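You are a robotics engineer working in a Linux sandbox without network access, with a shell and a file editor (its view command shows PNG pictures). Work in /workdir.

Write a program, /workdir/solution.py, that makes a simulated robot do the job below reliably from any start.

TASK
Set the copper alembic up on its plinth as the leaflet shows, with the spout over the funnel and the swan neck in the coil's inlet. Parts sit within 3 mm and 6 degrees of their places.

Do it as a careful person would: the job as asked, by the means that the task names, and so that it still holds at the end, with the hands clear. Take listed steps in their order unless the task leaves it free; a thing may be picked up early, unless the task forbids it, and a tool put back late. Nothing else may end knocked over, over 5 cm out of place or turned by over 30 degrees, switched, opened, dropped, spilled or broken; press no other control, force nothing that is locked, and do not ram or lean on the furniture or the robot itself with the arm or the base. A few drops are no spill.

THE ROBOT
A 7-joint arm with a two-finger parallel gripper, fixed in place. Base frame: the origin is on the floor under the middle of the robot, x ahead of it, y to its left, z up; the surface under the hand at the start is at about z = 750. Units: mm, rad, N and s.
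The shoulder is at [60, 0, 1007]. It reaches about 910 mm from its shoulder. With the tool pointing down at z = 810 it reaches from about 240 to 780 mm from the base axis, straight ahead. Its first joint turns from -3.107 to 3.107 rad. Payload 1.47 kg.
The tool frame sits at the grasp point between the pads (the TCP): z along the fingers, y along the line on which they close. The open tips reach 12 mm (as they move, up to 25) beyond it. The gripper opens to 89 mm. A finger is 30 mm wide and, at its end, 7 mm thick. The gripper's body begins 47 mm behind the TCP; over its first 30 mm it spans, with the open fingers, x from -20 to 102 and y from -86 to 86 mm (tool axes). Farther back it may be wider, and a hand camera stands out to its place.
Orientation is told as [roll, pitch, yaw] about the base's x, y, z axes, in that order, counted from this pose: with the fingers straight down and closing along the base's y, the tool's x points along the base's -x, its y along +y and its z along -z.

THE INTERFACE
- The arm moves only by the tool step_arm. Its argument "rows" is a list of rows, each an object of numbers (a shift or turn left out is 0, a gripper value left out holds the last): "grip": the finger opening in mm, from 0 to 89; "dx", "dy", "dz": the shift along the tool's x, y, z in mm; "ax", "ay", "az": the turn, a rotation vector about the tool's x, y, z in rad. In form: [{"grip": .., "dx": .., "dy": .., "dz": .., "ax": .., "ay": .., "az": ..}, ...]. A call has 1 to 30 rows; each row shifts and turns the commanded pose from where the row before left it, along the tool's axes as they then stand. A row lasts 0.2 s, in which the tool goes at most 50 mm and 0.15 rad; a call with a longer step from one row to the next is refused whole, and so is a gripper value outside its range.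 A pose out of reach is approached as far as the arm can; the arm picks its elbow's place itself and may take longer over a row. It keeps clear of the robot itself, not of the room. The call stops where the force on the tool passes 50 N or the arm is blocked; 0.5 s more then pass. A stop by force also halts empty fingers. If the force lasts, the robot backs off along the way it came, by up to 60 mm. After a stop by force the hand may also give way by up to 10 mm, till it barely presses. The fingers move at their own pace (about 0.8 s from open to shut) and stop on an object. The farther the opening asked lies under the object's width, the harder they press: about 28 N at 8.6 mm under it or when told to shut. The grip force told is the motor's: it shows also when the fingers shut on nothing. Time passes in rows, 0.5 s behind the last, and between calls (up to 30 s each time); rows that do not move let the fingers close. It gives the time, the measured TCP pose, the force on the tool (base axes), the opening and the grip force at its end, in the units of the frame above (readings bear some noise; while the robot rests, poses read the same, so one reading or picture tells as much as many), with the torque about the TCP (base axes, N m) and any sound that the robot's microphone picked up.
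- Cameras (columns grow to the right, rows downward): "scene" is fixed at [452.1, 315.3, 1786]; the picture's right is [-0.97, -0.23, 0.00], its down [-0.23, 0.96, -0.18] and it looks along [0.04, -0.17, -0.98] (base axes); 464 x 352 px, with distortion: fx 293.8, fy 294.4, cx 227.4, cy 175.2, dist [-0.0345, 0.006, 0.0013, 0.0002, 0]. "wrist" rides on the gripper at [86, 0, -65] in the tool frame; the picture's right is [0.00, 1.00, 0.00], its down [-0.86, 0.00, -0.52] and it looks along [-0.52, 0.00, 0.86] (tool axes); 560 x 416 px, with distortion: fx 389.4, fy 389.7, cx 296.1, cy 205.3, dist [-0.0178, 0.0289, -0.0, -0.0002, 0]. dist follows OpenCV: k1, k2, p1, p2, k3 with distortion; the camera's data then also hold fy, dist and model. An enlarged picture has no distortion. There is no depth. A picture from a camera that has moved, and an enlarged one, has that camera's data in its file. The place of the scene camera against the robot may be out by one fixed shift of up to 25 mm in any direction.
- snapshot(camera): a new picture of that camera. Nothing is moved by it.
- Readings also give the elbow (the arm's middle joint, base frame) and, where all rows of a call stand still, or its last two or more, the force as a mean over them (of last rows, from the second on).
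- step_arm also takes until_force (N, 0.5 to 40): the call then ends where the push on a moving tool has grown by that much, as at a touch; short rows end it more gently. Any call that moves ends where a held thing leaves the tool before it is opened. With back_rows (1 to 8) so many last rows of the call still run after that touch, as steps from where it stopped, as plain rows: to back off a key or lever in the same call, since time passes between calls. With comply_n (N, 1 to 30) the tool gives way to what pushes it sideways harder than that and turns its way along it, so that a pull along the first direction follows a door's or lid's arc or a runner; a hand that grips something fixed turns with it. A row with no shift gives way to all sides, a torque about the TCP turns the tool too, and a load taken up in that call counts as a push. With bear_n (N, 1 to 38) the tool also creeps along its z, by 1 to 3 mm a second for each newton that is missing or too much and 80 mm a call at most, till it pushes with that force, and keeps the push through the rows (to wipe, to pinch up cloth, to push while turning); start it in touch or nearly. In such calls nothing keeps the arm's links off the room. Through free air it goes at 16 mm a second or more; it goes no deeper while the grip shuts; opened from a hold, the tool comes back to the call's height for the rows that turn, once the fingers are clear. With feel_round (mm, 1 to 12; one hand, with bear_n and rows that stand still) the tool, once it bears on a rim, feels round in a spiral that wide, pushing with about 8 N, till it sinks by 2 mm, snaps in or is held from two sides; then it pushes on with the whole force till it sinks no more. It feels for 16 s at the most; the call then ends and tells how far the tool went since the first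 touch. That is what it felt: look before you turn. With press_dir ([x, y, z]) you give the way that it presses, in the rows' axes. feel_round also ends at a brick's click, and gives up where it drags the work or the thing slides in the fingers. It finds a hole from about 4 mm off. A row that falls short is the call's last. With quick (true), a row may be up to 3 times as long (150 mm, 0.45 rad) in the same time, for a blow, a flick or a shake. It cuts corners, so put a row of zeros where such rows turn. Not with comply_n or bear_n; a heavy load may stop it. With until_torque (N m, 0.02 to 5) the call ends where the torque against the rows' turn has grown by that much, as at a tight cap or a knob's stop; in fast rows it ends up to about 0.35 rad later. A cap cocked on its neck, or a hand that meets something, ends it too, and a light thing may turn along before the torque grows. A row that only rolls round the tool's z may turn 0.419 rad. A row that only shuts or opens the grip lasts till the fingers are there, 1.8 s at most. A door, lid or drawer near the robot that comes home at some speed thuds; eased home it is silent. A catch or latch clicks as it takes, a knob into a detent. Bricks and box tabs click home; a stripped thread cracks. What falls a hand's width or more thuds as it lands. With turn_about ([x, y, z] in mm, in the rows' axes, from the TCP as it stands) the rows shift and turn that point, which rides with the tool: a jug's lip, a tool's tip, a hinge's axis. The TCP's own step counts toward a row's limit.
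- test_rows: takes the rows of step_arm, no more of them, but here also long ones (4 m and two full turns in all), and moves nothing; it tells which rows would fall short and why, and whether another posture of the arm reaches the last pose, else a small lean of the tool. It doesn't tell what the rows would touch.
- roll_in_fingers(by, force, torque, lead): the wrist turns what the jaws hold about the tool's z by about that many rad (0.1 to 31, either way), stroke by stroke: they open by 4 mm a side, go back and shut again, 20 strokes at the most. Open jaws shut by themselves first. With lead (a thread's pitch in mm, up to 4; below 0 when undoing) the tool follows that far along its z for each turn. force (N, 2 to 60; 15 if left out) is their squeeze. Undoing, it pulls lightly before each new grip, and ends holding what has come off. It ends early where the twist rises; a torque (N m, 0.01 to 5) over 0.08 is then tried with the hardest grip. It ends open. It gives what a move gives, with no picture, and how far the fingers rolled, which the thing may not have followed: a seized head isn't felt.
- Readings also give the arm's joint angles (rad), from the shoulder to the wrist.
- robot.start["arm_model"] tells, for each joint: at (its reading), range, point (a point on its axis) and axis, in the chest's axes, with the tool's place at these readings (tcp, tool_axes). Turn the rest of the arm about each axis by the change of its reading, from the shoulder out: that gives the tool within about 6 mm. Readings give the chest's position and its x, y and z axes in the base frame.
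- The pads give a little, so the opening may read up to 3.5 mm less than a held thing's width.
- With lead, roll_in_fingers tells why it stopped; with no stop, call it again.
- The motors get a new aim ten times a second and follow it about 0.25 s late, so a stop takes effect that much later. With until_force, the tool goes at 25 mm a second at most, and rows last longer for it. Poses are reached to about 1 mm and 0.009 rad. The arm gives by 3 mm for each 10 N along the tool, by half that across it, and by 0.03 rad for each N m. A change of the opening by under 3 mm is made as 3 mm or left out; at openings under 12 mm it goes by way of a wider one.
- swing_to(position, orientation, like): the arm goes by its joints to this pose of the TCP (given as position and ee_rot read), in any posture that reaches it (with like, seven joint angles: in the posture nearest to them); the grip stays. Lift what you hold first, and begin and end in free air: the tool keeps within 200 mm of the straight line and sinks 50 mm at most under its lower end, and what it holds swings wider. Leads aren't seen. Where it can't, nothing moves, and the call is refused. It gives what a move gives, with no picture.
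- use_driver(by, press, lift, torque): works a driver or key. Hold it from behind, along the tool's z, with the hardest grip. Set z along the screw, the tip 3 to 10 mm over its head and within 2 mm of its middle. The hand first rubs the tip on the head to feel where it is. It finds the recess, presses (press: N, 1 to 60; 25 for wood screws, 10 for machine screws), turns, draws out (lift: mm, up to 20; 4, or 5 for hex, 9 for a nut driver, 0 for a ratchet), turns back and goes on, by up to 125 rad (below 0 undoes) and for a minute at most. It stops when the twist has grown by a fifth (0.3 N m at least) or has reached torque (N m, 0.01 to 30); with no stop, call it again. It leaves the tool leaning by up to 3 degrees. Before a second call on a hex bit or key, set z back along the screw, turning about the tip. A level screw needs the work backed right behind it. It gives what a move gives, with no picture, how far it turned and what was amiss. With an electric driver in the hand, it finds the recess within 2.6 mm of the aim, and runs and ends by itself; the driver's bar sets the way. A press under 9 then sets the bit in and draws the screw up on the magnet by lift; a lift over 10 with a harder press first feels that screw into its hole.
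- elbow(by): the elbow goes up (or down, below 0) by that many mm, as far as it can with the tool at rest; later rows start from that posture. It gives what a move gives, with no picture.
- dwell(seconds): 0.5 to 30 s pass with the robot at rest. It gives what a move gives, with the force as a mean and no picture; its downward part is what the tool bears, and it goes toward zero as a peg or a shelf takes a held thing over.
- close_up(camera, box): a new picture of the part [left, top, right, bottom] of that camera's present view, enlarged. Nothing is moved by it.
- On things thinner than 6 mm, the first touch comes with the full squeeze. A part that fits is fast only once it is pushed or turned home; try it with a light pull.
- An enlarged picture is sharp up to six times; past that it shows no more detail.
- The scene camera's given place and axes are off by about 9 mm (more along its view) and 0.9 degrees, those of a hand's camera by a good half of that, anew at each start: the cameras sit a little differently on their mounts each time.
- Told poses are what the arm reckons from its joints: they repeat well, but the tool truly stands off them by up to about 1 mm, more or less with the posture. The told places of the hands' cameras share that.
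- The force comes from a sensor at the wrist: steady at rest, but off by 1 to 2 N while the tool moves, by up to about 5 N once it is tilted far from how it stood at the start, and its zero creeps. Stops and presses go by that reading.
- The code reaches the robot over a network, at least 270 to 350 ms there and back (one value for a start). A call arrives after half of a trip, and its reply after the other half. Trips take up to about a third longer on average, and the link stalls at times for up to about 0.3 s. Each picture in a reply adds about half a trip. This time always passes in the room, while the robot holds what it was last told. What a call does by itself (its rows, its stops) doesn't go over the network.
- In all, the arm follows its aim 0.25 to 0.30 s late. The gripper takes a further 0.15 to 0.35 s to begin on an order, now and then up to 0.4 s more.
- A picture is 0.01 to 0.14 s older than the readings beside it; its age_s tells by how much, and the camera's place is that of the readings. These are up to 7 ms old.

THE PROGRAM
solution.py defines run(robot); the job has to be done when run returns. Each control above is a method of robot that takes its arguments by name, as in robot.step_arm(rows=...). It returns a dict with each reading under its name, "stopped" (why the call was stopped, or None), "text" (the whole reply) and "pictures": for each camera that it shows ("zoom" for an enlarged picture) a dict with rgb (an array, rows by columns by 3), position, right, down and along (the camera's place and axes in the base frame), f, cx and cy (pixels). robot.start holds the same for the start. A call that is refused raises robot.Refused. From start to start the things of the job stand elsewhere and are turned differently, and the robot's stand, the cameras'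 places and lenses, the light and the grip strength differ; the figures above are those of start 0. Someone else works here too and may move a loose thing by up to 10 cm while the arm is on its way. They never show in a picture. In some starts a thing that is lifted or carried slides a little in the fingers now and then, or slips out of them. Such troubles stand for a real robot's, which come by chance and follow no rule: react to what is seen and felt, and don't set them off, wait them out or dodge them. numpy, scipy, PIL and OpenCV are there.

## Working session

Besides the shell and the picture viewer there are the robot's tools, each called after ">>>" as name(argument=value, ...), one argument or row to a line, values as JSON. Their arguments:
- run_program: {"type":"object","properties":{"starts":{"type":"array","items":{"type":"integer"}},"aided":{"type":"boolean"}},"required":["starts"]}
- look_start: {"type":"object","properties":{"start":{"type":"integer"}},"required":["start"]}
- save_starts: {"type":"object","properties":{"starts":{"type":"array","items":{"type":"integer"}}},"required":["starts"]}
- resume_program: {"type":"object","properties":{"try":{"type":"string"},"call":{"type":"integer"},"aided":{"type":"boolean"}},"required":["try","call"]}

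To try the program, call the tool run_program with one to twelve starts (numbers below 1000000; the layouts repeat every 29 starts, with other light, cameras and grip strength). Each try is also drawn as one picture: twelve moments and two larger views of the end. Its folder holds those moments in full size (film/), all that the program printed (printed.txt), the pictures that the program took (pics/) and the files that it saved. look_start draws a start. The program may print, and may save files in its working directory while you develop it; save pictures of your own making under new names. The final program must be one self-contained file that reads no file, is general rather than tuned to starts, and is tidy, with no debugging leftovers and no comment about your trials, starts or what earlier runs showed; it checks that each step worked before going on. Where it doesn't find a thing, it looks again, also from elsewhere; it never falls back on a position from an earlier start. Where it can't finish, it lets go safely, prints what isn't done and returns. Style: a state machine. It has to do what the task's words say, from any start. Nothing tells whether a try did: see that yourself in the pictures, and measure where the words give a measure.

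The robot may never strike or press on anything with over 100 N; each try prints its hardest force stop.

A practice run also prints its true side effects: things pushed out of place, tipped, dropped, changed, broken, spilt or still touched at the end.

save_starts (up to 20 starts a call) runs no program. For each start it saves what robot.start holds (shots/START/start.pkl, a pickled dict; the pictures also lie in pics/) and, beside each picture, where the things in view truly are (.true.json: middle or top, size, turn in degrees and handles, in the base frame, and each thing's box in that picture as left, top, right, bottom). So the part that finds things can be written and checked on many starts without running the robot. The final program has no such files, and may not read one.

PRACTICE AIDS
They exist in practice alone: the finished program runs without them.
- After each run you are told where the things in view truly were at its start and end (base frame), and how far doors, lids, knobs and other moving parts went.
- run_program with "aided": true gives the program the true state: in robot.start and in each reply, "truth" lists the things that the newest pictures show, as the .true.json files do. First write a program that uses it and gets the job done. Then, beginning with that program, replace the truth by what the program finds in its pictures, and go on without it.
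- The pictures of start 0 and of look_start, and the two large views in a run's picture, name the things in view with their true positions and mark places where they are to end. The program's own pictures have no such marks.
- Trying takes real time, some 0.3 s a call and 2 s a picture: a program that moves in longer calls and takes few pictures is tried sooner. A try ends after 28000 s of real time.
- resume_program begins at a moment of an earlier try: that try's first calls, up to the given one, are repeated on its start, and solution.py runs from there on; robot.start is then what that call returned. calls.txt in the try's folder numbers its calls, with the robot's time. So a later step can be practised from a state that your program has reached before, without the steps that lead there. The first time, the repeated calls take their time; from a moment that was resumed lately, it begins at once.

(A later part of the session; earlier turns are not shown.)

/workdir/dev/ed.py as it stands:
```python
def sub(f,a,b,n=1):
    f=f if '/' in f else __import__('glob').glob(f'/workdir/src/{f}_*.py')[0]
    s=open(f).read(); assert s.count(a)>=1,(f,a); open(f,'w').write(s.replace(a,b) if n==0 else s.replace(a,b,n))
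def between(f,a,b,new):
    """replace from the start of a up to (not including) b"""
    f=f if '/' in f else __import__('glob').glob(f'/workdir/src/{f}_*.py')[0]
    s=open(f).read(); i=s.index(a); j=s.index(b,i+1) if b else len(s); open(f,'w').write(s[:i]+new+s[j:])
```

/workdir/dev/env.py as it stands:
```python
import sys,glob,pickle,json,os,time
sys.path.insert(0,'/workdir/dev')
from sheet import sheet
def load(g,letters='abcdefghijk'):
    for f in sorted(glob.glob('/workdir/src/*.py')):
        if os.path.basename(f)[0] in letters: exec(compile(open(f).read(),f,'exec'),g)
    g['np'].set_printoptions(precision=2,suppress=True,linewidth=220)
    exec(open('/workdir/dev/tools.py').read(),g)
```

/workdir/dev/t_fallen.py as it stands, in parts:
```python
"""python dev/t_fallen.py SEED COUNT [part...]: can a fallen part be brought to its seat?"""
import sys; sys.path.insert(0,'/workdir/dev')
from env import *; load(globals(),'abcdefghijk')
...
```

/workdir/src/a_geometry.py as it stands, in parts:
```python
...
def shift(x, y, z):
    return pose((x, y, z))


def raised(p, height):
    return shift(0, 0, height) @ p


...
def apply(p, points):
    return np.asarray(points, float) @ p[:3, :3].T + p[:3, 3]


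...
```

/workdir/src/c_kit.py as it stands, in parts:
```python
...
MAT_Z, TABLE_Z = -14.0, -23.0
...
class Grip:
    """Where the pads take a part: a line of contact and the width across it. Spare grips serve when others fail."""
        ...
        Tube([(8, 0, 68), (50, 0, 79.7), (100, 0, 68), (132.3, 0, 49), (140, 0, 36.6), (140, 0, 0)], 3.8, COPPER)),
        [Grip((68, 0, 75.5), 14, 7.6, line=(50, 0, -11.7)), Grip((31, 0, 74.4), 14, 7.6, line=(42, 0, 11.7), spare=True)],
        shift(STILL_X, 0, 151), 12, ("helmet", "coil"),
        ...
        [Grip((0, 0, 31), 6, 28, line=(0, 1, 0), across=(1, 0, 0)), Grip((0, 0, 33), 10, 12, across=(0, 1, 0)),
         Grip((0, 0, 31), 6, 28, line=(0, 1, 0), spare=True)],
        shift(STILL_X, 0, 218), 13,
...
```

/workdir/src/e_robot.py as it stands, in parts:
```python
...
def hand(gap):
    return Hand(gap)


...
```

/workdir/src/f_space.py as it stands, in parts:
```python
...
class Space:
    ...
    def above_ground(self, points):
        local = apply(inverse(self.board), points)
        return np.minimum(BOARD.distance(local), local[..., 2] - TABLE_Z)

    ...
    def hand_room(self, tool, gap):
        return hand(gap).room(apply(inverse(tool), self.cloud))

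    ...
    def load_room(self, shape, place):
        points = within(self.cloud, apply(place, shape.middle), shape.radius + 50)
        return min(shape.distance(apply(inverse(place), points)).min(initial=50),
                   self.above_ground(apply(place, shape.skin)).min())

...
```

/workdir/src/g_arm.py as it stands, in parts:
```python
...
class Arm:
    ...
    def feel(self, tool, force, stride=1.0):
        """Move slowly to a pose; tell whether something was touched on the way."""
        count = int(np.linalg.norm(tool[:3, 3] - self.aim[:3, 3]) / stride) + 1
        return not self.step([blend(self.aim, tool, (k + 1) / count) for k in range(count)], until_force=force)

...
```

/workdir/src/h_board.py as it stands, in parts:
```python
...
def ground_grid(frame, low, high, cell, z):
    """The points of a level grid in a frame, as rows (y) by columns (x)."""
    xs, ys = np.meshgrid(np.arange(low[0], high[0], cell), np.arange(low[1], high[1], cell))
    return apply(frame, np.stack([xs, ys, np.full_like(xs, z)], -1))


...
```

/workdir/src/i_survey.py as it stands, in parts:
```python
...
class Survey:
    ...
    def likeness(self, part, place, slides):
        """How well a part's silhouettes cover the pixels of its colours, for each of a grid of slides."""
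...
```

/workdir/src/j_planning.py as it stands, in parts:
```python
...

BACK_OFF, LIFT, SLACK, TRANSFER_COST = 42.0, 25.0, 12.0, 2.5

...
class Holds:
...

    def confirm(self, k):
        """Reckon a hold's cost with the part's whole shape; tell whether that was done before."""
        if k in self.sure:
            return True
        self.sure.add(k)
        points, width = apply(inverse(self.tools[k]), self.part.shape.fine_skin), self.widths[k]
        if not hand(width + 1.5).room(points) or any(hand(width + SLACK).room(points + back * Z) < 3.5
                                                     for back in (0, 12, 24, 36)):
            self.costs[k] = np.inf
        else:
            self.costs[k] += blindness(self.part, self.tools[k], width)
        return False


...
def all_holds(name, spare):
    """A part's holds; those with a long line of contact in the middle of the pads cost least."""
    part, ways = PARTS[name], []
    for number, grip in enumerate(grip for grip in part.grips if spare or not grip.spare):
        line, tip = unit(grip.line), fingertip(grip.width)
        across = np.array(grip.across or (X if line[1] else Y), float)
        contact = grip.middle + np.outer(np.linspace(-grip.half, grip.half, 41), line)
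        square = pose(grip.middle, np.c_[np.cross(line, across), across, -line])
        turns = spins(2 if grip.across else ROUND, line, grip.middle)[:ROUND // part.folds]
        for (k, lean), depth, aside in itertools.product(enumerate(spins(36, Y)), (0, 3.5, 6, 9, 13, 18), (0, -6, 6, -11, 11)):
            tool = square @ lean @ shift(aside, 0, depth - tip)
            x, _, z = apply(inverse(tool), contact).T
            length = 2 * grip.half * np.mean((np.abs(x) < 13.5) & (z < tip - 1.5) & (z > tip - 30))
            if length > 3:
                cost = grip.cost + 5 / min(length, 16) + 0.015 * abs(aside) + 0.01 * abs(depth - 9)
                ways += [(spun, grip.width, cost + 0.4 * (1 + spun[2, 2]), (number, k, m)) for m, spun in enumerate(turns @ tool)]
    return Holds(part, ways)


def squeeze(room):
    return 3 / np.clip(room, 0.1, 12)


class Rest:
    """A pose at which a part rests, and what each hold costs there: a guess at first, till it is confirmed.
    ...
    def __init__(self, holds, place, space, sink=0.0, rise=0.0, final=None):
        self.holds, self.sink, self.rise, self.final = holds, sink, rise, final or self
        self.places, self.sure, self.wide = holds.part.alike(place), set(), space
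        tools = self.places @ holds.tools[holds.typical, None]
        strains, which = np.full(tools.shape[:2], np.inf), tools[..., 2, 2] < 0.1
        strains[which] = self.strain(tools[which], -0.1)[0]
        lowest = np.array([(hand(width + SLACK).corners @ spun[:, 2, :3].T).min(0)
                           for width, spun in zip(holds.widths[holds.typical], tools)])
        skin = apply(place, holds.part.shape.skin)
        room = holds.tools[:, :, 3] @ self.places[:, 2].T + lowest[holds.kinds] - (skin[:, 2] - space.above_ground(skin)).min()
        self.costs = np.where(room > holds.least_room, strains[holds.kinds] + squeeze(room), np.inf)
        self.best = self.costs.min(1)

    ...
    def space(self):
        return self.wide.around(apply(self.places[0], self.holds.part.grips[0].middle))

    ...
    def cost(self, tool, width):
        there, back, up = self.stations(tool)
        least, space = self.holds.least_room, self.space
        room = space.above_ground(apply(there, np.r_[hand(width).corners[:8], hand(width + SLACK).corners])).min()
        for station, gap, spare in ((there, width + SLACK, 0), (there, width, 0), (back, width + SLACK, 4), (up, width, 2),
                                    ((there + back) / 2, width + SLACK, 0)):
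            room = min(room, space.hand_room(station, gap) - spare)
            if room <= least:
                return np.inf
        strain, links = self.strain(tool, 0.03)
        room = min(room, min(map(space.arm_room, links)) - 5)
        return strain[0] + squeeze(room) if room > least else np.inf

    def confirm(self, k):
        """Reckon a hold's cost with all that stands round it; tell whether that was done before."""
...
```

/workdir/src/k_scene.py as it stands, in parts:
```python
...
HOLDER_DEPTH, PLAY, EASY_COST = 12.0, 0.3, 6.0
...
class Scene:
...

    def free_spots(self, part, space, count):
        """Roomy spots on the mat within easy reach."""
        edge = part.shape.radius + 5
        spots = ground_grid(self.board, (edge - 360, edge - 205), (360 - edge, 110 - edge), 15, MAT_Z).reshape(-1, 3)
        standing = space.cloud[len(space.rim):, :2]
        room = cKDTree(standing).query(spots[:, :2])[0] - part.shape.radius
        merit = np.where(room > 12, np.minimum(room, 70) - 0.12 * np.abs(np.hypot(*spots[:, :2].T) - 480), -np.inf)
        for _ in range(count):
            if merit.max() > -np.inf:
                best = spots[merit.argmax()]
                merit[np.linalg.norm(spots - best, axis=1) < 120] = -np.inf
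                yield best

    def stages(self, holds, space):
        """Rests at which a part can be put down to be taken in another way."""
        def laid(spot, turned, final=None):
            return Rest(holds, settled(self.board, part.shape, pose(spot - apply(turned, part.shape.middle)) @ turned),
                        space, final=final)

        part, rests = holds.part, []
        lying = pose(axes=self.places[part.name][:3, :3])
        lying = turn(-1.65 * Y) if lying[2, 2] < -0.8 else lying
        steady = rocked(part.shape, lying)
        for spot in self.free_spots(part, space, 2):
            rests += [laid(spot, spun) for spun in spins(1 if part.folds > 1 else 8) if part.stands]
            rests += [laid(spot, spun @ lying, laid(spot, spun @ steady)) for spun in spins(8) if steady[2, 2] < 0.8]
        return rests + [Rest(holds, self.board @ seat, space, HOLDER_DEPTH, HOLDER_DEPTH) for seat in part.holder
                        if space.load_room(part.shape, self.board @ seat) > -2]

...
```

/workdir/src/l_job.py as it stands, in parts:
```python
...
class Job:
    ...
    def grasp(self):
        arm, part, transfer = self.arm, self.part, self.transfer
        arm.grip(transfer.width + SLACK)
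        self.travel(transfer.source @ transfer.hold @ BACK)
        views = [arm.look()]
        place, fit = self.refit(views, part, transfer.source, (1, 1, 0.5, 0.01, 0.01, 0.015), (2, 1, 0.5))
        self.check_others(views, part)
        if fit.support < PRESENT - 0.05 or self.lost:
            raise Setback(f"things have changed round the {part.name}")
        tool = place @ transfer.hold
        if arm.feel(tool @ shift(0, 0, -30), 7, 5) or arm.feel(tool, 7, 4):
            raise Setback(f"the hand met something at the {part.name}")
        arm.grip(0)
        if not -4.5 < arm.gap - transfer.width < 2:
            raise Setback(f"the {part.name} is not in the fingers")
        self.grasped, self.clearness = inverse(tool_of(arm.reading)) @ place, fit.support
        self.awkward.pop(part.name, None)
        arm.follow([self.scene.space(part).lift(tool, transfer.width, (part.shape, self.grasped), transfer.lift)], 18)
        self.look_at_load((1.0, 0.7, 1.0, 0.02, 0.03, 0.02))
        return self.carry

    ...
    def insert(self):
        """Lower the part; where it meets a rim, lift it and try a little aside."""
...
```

>>> resume_program(
  try="runs/019_start209",
  call=354,
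  aided=true,
)

```text
start 209: the program ran to its end; ended at 880 s after 73 calls; force stops 0; side effects: none; picture: runs/021_start209/film.png
truly, at the start (base frame, mm): spirit burner middle [374.0, 83.0, 776.0], turned 74.0 degrees; stove ring middle [496.0, 245.0, 785.0], turned -94.0 degrees; copper boiler middle [702.0, 181.0, 792.0], turned 42.0 degrees; copper column middle [590.0, 150.0, 783.0], turned -176.0 degrees; petal sieve middle [590.0, 228.0, 786.0], turned -83.0 degrees; onion helmet middle [794.0, 79.0, 774.0], turned 55.0 degrees; cooler pedestal middle [590.0, -325.0, 802.0], turned -83.0 degrees; receiver phial middle [514.0, -196.0, 785.0], turned -169.0 degrees; phial funnel middle [449.0, 61.0, 776.0], turned 108.0 degrees; cooling bucket middle [486.0, -53.0, 790.0], turned 88.0 degrees; swan neck pipe middle [679.0, -298.0, 801.0], turned -90.0 degrees; dial thermometer middle [395.0, -130.0, 765.0], turned 168.0 degrees; alembic kit board middle [556.0, -50.0, 783.0], turned -90.0 degrees; walnut plinth middle [604.0, -50.0, 769.0], turned -90.0 degrees
truly, at the end (base frame, mm): spirit burner middle [603.0, 40.0, 793.0], turned 44.0 degrees; stove ring middle [604.0, 41.0, 799.0], turned -90.0 degrees; copper boiler middle [605.0, 40.0, 853.0], turned 26.0 degrees; copper column middle [604.0, 40.0, 903.0], turned 139.0 degrees; onion helmet middle [604.0, 39.0, 949.0], turned 65.0 degrees; cooler pedestal middle [604.0, -100.0, 816.0], turned -67.0 degrees; receiver phial middle [604.0, -158.0, 799.0], turned 146.0 degrees; phial funnel middle [604.0, -158.0, 830.0], turned 16.0 degrees; cooling bucket middle [604.0, -117.0, 885.0], turned -90.0 degrees; cooling coil middle [603.0, -99.0, 899.0], turned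 -89.0 degrees; swan neck pipe middle [605.0, 65.0, 771.0], turned 135.0 degrees; dial thermometer middle [395.0, -130.0, 765.0], turned 168.0 degrees; walnut plinth middle [604.0, -50.0, 769.0], turned -90.0 degrees; alembic kit board middle [556.0, -50.0, 783.0], turned -90.0 degrees; alembic leaflet middle [915.0, -175.0, 883.0], turned -95.0 degrees
carry: the arm stopped: the held thing left the tool
The swan neck is not where it was.
carry: the arm stopped: the held thing left the tool
The swan neck is not where it was.
inspect: the swan neck cannot be reached
inspect: the swan neck cannot be reached
inspect: the swan neck cannot be reached
Not done: swan neck, thermometer
```

```bash
cd /workdir; cat > dev/dl.sh <<'E'
#!/bin/sh
# sh dev/dl.sh RUNGLOB : the story of drops
for d in /workdir/runs/$1*; do echo "== $(basename $d)"; grep "DROP\|seen \|found\|plan cost\|MOVED\|PRINT\|FINAL\|Error\|STOP" $d/log.txt | grep -v "left the tool\|not where it was" | sed 's/truth//;s/  */ /g;s/np.float64//g' | cut -c1-${2:-170} | tail -${3:-40}; done
E
sh dev/dl.sh 021; cat /tmp/fallen3.txt /tmp/tf.txt
```

```text
== 021_start209
 728.6 #5 plan cost 4.1 w7.6 lean 15>15 src[ 678.65 -229.78 759.59] tilt 0 dst[603.45 40.53 924.05] tcp[68.75 -4.02 90.71]
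 728.6 #5 seen [ 679. -298. 801.] y-90.0 t0 err[-0.16 0.82 1.04] myyaw-90 mytilt0
 755.0 #14 DROP swan neck in carry row 7/14 at board [100. 71. 156.] gap 14.4
 781.7 #30 found [6, 7, 8, 9] [('swan neck', 0.66, array([745.29, -93.79, 765.94]), '[769. -88. 773.] y56.0 t121 err[-0.17 0.46 -1.29] myyaw56 mytilt118')]
 799.6 #38 plan cost 12.7 w7.6 lean 2>2 src[ 762.83 -159.12 807.37] tilt 121 dst[494.84 290.46 817.21] tcp[ 25.97 -20.14 60.92]
 799.6 #38 seen [769. -88. 773.] y56.0 t121 err[-1.35 0.5 -0.17] myyaw56 mytilt121
 821.6 #47 DROP swan neck in carry row 13/28 at board [-181. 116. 275.] gap 14.8
 839.0 #59 found [16, 17, 18, 19] [('swan neck', 0.56, array([630.46, 65.78, 775.34]), '[605. 65. 771.] y135.0 t79 err[0.56 0.64 1.66] myyaw134 mytilt81')]
 844.3 #61 PRINT inspect: the swan neck cannot be reached
 858.5 #65 found [21] [('swan neck', 0.68, array([631.32, 65.97, 775.77]), '[605. 65. 771.] y135.0 t79 err[1.42 1.44 2.15] myyaw133 mytilt81')]
 858.5 #65 PRINT inspect: the swan neck cannot be reached
 868.8 #69 found [22] [('swan neck', 0.68, array([631.31, 66.07, 775.95]), '[605. 65. 771.] y135.0 t79 err[1.39 1.63 2.56] myyaw133 mytilt81')]
 868.8 #69 PRINT inspect: the swan neck cannot be reached
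 879.6 #73 found [23] [('swan neck', 0.69, array([631.25, 66.03, 775.81]), '[605. 65. 771.] y135.0 t79 err[1.35 1.48 2.22] myyaw133 mytilt81')]
 879.6 #73 seen [605. 65. 771.] y135.0 t79 err[ 1.26 -0.53 -0.64] myyaw133 mytilt78
 879.6 #73 PRINT Not done: swan neck, thermometer
 879.6 #73 FINAL burn 1.1 stov 1.0/0 boil 1.1 colu 0.0 siev 0.5 helm 1.4 pede 0.1 phia 0.0 funn 0.0 buck 1.1/0 coil 1.4/1 swan 216.2/-135 t79 ther 366.5/-102 t90
FAIL swan L23 x462 [-62.  -6.] z0 tilt90 8s NONE no hold
ok   swan L18 x604 [102. 122.] z-14 tilt90 5s 11.3 w8 12>87|4.2 w8 15>15
ok   swan L4 x703 [-160.  -35.] z-14 tilt90 3s 16.5 w8 2>2|11.0 w8 52>78|4.0 w8 15>15
FAIL swan L21 x653 [174.  85.] z-14 tilt90 4s NONE hold w8
ok   swan L17 x603 [ 87. 120.] z-14 tilt90 3s 15.0 w8 8>8|8.9 w8 58>79
FAIL swan L20 x554 [157.  88.] z-14 tilt90 4s NONE no hold
FAIL swan L14 x604 [  6. -10.] z-0 tilt90 7s NONE no hold
FAIL swan L0 x653 [189.  67.] z-14 tilt90 2s NONE no hold
ok   swan L12 x603 [149. 165.] z-23 tilt90 5s 17.0 w8 28>28|10.3 w8 12>87|4.2 w8 15>15
ok   swan L26 x603 [ 74. 138.] z-14 tilt90 2s 14.9 w8 8>8|9.0 w8 58>79
ok   swan L6 x605 [ 70. 102.] z-14 tilt90 5s 16.9 w8 18>18|10.7 w8 32>82|4.2 w8 16>16
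ok   swan L1 x554 [195.  82.] z-14 tilt90 6s 16.9 w8 8>8|9.9 w8 12>87|4.0 w8 15>15
ok   swan L18 x604 [184. 128.] z-14 tilt90 5s 11.7 w8 50>77|4.2 w8 15>15
ok   swan L28 x654 [ 98. 124.] z-14 tilt90 5s 13.3 w8 8>8|7.5 w8 52>78
ok   swan L10 x603 [233.  82.] z-14 tilt90 6s 13.5 w8 8>8|15.0 w8 8>8|8.9 w8 58>79
FAIL swan L20 x554 [176.  89.] z-14 tilt90 3s NONE no hold
ok   swan L14 x604 [ 69. 106.] z-14 tilt90 3s 10.3 w8 12>87|4.3 w8 15>15
FAIL swan L19 x603 [170. 102.] z-14 tilt90 3s NONE no hold
FAIL swan L14 x604 [139.  80.] z-14 tilt90 4s NONE hold w8
FAIL swan L3 x604 [-24. -29.] z-0 tilt90 10s NONE no hold
ok   swan L8 x604 [202.  -2.] z-14 tilt90 2s 10.3 w8 12>87|4.2 w8 15>15
ok   swan L9 x603 [-223.  -35.] z-14 tilt90 2s 15.9 w8 2>2|9.1 w8 58>79
FAIL swan L17 x603 [-12.  30.] z-0 tilt90 5s NONE no hold
ok   swan L27 x391 [-21. 157.] z-20 tilt90 5s 12.8 w8 2>2|7.5 w8 52>78
116 62 [] 69 coil 0.60 vs 0.57colu [0 0 0]
117 60 [] 49 coil 0.62 vs 0.60colu [0 0 0] | ther 0.00 vs 0.39ther* [5 9 6]
118 63 [] 45 
119 75 [] 43 
/workdir/src/i_survey.py:204: RuntimeWarning: invalid value encountered in sqrt
  return Sighting(part, place, odds * np.sqrt(fit.support * self.likeness(part, place, np.zeros((1, 1, 3)))[0]))
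120 67 [] 41 helm 0.64 vs 0.66helm* [0 0 0]
122 64 [] 42 coil 0.59 vs 0.60colu [0 0 0]
123 66 [] 39 coil 0.65 vs 0.62colu [0 0 0]
128 60 [] 40 
130 65 ['helm'] 57 
131 60 [] 48 
134 60 [] 44 phia 0.43 vs 0.26phia* [0 0 0]
/workdir/src/i_survey.py:204: RuntimeWarning: invalid value encountered in sqrt
  return Sighting(part, place, odds * np.sqrt(fit.support * self.likeness(part, place, np.zeros((1, 1, 3)))[0]))
135 59 [] 42 
141 64 [] 40 coil 0.57 vs 0.54colu [0 0 0]
142 60 ['colu'] 36 colu 0.00 vs 0.52colu* [ 3 12  0]
143 68 [] 39 
```

```bash
cd /workdir && cat > /tmp/e8.py <<'E'
import sys; sys.path.insert(0,'/workdir/dev')
from ed import *
sub('c',''' line=(42, 0, 11.7), spare=True)],''',''' line=(42, 0, 11.7), spare=True),
         Grip((116, 0, 58.6), 14, 7.6, line=(32.3, 0, -19), spare=True), Grip((140, 0, 17), 15, 7.6, spare=True)],''')
sub('c','''         Grip((0, 0, 31), 6, 28, line=(0, 1, 0), spare=True)]''','''         Grip((0, 0, 31), 6, 28, line=(0, 1, 0), spare=True), Grip((0, 0, 7.5), 5, 5, across=(1, 0, 0), spare=True)]''')
sub('j','(0, 3.5, 6, 9, 13, 18)','(0, 2.7, 6, 9, 13, 18)')
sub('j','np.where(room > holds.least_room, strains[holds.kinds] + squeeze(room), np.inf)','np.where(room > GROUND_ROOM, strains[holds.kinds] + squeeze(room), np.inf)')
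between('j','''        least, space = self.holds.least_room''','''    def confirm(self, k):
        """Reckon a hold's cost with all''','''        least, space, room = self.holds.least_room, self.space, np.inf
        for station, gap, spare in ((there, width + SLACK, 0), (there, width, 0), (back, width + SLACK, 4), (up, width, 2),
                                    ((there + back) / 2, width + SLACK, 0)):
            room = min(room, space.hand_room(station, gap) - spare)
            if room <= least:
                return np.inf
        strain, links = self.strain(tool, 0.03)
        room = min(room, min(map(space.arm_room, links)) - 5)
        ground = space.above_ground(apply(there, np.r_[hand(width).corners[:8], hand(width + SLACK).corners])).min()
        return strain[0] + squeeze(min(room, ground)) if room > least and ground > GROUND_ROOM else np.inf

''')
sub('j','BACK_OFF, LIFT, SLACK, TRANSFER_COST = 42.0, 25.0, 12.0, 2.5','BACK_OFF, LIFT, SLACK, GROUND_ROOM, TRANSFER_COST = 42.0, 25.0, 12.0, 0.7, 2.5')
between('k','''    def free_spots''','''    def stages''','''    def free_spots(self, part, space, count):
        """Roomy spots on the mat, within easy reach and not far from a part."""
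        spots = ground_grid(self.board, (-300, -150), (300, 70), 15, MAT_Z).reshape(-1, 3)
        room = cKDTree(space.cloud[len(space.rim):, :2]).query(spots[:, :2])[0] - min(part.shape.radius, 50)
        far = (0.12 * np.abs(np.hypot(*spots[:, :2].T) - 480)
               + 0.04 * np.linalg.norm(spots - self.places[part.name][:3, 3], axis=1))
        merit = np.where(room > 12, np.minimum(room, 70) - far, -np.inf)
        for _ in range(count):
            if merit.max() > -np.inf:
                best = spots[merit.argmax()]
                merit[np.linalg.norm(spots - best, axis=1) < 120] = -np.inf
                yield best

''')
sub('k','''        return rests + [Rest(holds, self.board @ seat, space, HOLDER_DEPTH, HOLDER_DEPTH) for seat in part.holder
                        if space.load_room(part.shape, self.board @ seat) > -2]''','''        rests += [Rest(holds, self.board @ seat, space, HOLDER_DEPTH, HOLDER_DEPTH) for seat in part.holder]
        return [rest for rest in rests if space.load_room(part.shape, raised(rest.places[0], rest.rise + 6)) > 4]''')
sub('i','np.sqrt(fit.support * self.likeness(part, place, np.zeros((1, 1, 3)))[0])','np.sqrt(fit.support * max(0, *self.likeness(part, place, np.zeros((1, 1, 3)))))')
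sub('l','''        if arm.feel(tool @ shift(0, 0, -30), 7, 5) or arm.feel(tool, 7, 4):
''','''        touched = arm.feel(tool @ shift(0, 0, -30), 7, 5) or arm.feel(tool, 7, 4)
        if touched and np.linalg.norm((arm.aim - tool)[:3, 3]) > 2:
''')
E
python /tmp/e8.py; (OMP_NUM_THREADS=1 nohup python dev/t_fallen.py 5 24 ther funn > /tmp/fallen5.txt 2>&1 &) ; OMP_NUM_THREADS=1 timeout 560 python dev/t_fallen.py 3 24 swan; cat /tmp/fallen5.txt
```

```text
FAIL swan L23 x462 [-62.  -6.] z0 tilt90 20s NONE no hold
ok   swan L18 x604 [102. 122.] z-14 tilt90 14s 10.8 w8 22>85|4.2 w8 15>15
ok   swan L4 x703 [-160.  -35.] z-14 tilt90 14s 16.1 w8 2>2|10.9 w8 52>78|4.0 w8 15>15
ok   swan L21 x653 [174.  85.] z-14 tilt90 13s 15.9 w8 17>17|8.3 w8 38>82
ok   swan L17 x603 [ 87. 120.] z-14 tilt90 2s 8.4 w8 38>82
ok   swan L20 x554 [157.  88.] z-14 tilt90 2s 9.8 w8 16>75|4.0 w8 15>15
ok   swan L14 x604 [  6. -10.] z-0 tilt90 23s 17.4 w8 32>32|10.2 w8 12>87|4.3 w8 22>22
ok   swan L0 x653 [189.  67.] z-14 tilt90 9s 15.4 w8 8>8|13.4 w8 8>8|7.5 w8 38>81
ok   swan L12 x603 [149. 165.] z-23 tilt90 9s 17.2 w8 28>28|10.4 w8 12>87|4.2 w8 15>15
ok   swan L26 x603 [ 74. 138.] z-14 tilt90 1s 7.6 w8 28>83
ok   swan L6 x605 [ 70. 102.] z-14 tilt90 10s 16.6 w8 18>18|10.6 w8 22>85|4.2 w8 16>16
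ok   swan L1 x554 [195.  82.] z-14 tilt90 12s 9.7 w8 24>67|4.0 w8 15>15
ok   swan L18 x604 [184. 128.] z-14 tilt90 3s 10.2 w8 35>84|4.1 w8 15>15
ok   swan L28 x654 [ 98. 124.] z-14 tilt90 6s 15.1 w8 28>28|7.9 w8 38>82
ok   swan L10 x603 [233.  82.] z-14 tilt90 9s 12.1 w8 2>2|6.7 w8 28>83
ok   swan L20 x554 [176.  89.] z-14 tilt90 4s 9.2 w8 18>72|4.0 w8 15>15
ok   swan L14 x604 [ 69. 106.] z-14 tilt90 8s 10.3 w8 12>87|4.3 w8 22>22
ok   swan L19 x603 [170. 102.] z-14 tilt90 3s 13.3 w8 2>2|6.7 w8 28>83
ok   swan L14 x604 [139.  80.] z-14 tilt90 4s 13.7 w8 2>2|7.8 w8 38>82
ok   swan L3 x604 [-24. -29.] z-0 tilt90 6s 6.0 w8 47>59
ok   swan L8 x604 [202.  -2.] z-14 tilt90 7s 10.3 w8 12>87|4.2 w8 15>15
ok   swan L9 x603 [-223.  -35.] z-14 tilt90 2s 14.2 w8 2>2|8.3 w8 38>82
ok   swan L17 x603 [-12.  30.] z-0 tilt90 18s 15.6 w8 12>12|14.6 w8 2>2|8.2 w8 38>82
ok   swan L27 x391 [-21. 157.] z-20 tilt90 6s 12.6 w8 2>2|8.2 w8 38>82
ok   funn L19 x603 [337.  11.] z-14 tilt180 2s 10.9 w9 40>47|4.5 w32 34>30
ok   funn L3 x604 [ -66. -124.] z-14 tilt64 0s 4.6 w32 34>30
ok   funn L5 x553 [  4. -96.] z-14 tilt180 2s 11.1 w9 40>47|4.5 w32 34>30
ok   funn L26 x603 [102.  73.] z-14 tilt180 1s 11.3 w9 20>66|4.5 w32 34>30
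ok   funn L25 x653 [ 128. -132.] z-14 tilt64 0s 5.0 w32 15>70
ok   funn L9 x603 [ 103. -201.] z-14 tilt180 2s 11.0 w9 40>47|4.5 w32 34>30
ok   funn L6 x605 [ -79. -113.] z-14 tilt64 0s 5.1 w32 17>50
ok   funn L27 x391 [-11. -83.] z-14 tilt64 0s 5.9 w32 15>70
ok   funn L5 x553 [ -62. -175.] z-14 tilt180 2s 11.0 w9 40>47|4.5 w32 34>30
ok   funn L28 x654 [  14. -153.] z-14 tilt64 0s 4.6 w32 34>30
ok   funn L16 x653 [ 140. -168.] z-14 tilt64 0s 4.6 w32 34>30
ok   funn L18 x604 [-174. -219.] z-14 tilt64 0s 4.5 w32 34>30
ok   funn L12 x603 [ 242. -134.] z-14 tilt64 0s 4.9 w32 5>60
ok   funn L21 x653 [ 328. -104.] z-14 tilt180 1s 11.0 w9 40>47|4.6 w32 34>30
ok   funn L3 x604 [ -53. -195.] z-14 tilt64 0s 4.7 w32 25>40
ok   funn L28 x654 [  43. -191.] z-14 tilt64 0s 4.5 w32 34>30
ok   funn L14 x604 [164. 104.] z-14 tilt180 2s 11.3 w9 30>57|4.5 w32 34>30
ok   funn L9 x603 [ 79. -75.] z-14 tilt180 1s 11.1 w9 40>47|4.5 w32 34>30
ok   funn L11 x553 [ 371. -194.] z-14 tilt64 0s 4.3 w32 34>30
ok   funn L12 x603 [183. -49.] z-14 tilt64 0s 4.7 w32 4>60
ok   funn L3 x604 [ -79. -187.] z-14 tilt64 0s 4.5 w32 34>30
ok   funn L4 x703 [-84. -75.] z-14 tilt64 1s 11.8 w32 57>57|4.6 w32 34>30
ok   funn L0 x653 [105.  78.] z-14 tilt64 0s 4.9 w32 7>70
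ok   funn L24 x703 [ 103. -101.] z-14 tilt180 1s 10.9 w9 40>45|4.5 w32 34>30
ok   ther L8 x604 [49. 82.] z-14 tilt90 6s 13.4 w28 10>10|10.3 w28 30>60|4.1 w28 0>0
ok   ther L5 x553 [ -36. -130.] z-14 tilt90 0s 7.5 w28 50>40
ok   ther L22 x654 [  28. -194.] z-14 tilt90 1s 10.2 w28 20>70|4.1 w28 0>0
ok   ther L7 x703 [  80. -111.] z-14 tilt90 1s 10.3 w28 30>60|4.3 w28 10>10
ok   ther L23 x462 [218.  63.] z-14 tilt90 1s 10.9 w28 10>80|4.1 w28 0>0
ok   ther L16 x653 [  51. -130.] z-14 tilt90 1s 10.2 w28 20>70|4.1 w28 0>0
ok   ther L15 x704 [ 209. -139.] z-14 tilt90 1s 10.3 w28 30>60|4.3 w28 10>10
FAIL ther L26 x603 [ -7. -31.] z-0 tilt90 13s NONE no hold
ok   ther L26 x603 [ 286. -119.] z-14 tilt90 1s 10.3 w28 30>60|4.1 w28 0>0
ok   ther L20 x554 [-88. -77.] z-14 tilt90 0s 6.7 w28 40>50
FAIL ther L11 x553 [-26. -14.] z0 tilt90 6s NONE no hold
FAIL ther L1 x554 [109. -65.] z-14 tilt90 4s NONE no hold
ok   ther L13 x553 [-12.  85.] z-14 tilt90 1s 14.5 w28 40>40|7.2 w28 50>40
ok   ther L17 x603 [  19. -101.] z-14 tilt90 2s 16.3 w28 0>0|10.2 w28 30>60|4.1 w28 0>0
ok   ther L7 x703 [-61. -70.] z-14 tilt90 5s 17.8 w28 10>10|10.3 w28 30>60|4.3 w28 10>10
ok   ther L10 x603 [188.  15.] z-14 tilt90 1s 10.3 w28 20>70|4.2 w28 0>0
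ok   ther L12 x603 [  99. -102.] z-14 tilt90 1s 11.4 w28 10>80|4.1 w28 0>0
FAIL ther L28 x654 [62. 75.] z-14 tilt90 2s NONE no hold
ok   ther L1 x554 [313. 106.] z-14 tilt90 1s 10.5 w28 30>60|4.1 w28 10>10
ok   ther L26 x603 [240. -29.] z-14 tilt90 1s 10.3 w28 30>60|4.2 w28 0>0
ok   ther L7 x703 [ 51. -95.] z-14 tilt90 1s 11.5 w28 10>80|4.3 w28 10>10
FAIL ther L10 x603 [37. 42.] z-0 tilt90 11s NONE no hold
ok   ther L8 x604 [64. 77.] z-14 tilt90 0s 10.8 w28 10>80|4.1 w28 0>0
FAIL ther L6 x605 [ 30. -38.] z-0 tilt90 5s NONE no hold
```

```bash
cd /workdir && wc -l src/*.py && ls dev runs | head -100
```

```text
    94 src/a_geometry.py
   210 src/b_solids.py
   146 src/c_kit.py
   210 src/d_fitting.py
   108 src/e_robot.py
   147 src/f_space.py
   114 src/g_arm.py
    48 src/h_board.py
   252 src/i_survey.py
   178 src/j_planning.py
   150 src/k_scene.py
   463 src/l_job.py
  2120 total
dev:
B0.pkl
B1.pkl
S0.pkl
ba.py
ba0.py
build.py
colours.pkl
dl.sh
drops.py
ed.py
env.py
hooks.py
inhand.py
inject.py
layouts.pkl
layouts.py
lib0.py
models0.py
models1.py
mont.py
mounts.pkl
rect.py
ref.pkl
ref.py
sheet.py
show.py
stitch.py
sum.sh
t1.py
t2.py
t3.py
t4.py
t_dbg.py
t_fallen.py
t_find.py
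t_plan.py
t_sc.py
tf.sh
tools.py
x1.py
x10.py
x11.py
x2.py
x3.py
x4.py
x5.py
x6.py
x7.py
x8.py
x9.py
zoom.py

runs:
002_start1
004_start3
005_start3
006_start3
007_start17
008_start1
008_start12
008_start6
009_start3
010_start116
010_start122
010_start143
011_start117
011_start118
011_start119
011_start120
011_start123
011_start128
011_start130
011_start131
011_start134
011_start135
011_start141
011_start142
012_start1
012_start4
012_start5
013_start1
013_start4
013_start5
014_start4
015_start1
015_start2
015_start5
016_start1
017_start1
018_start1
018_start12
018_start2
018_start23
018_start26
018_start6
019_start209
019_start215
019_start217
019_start218
```

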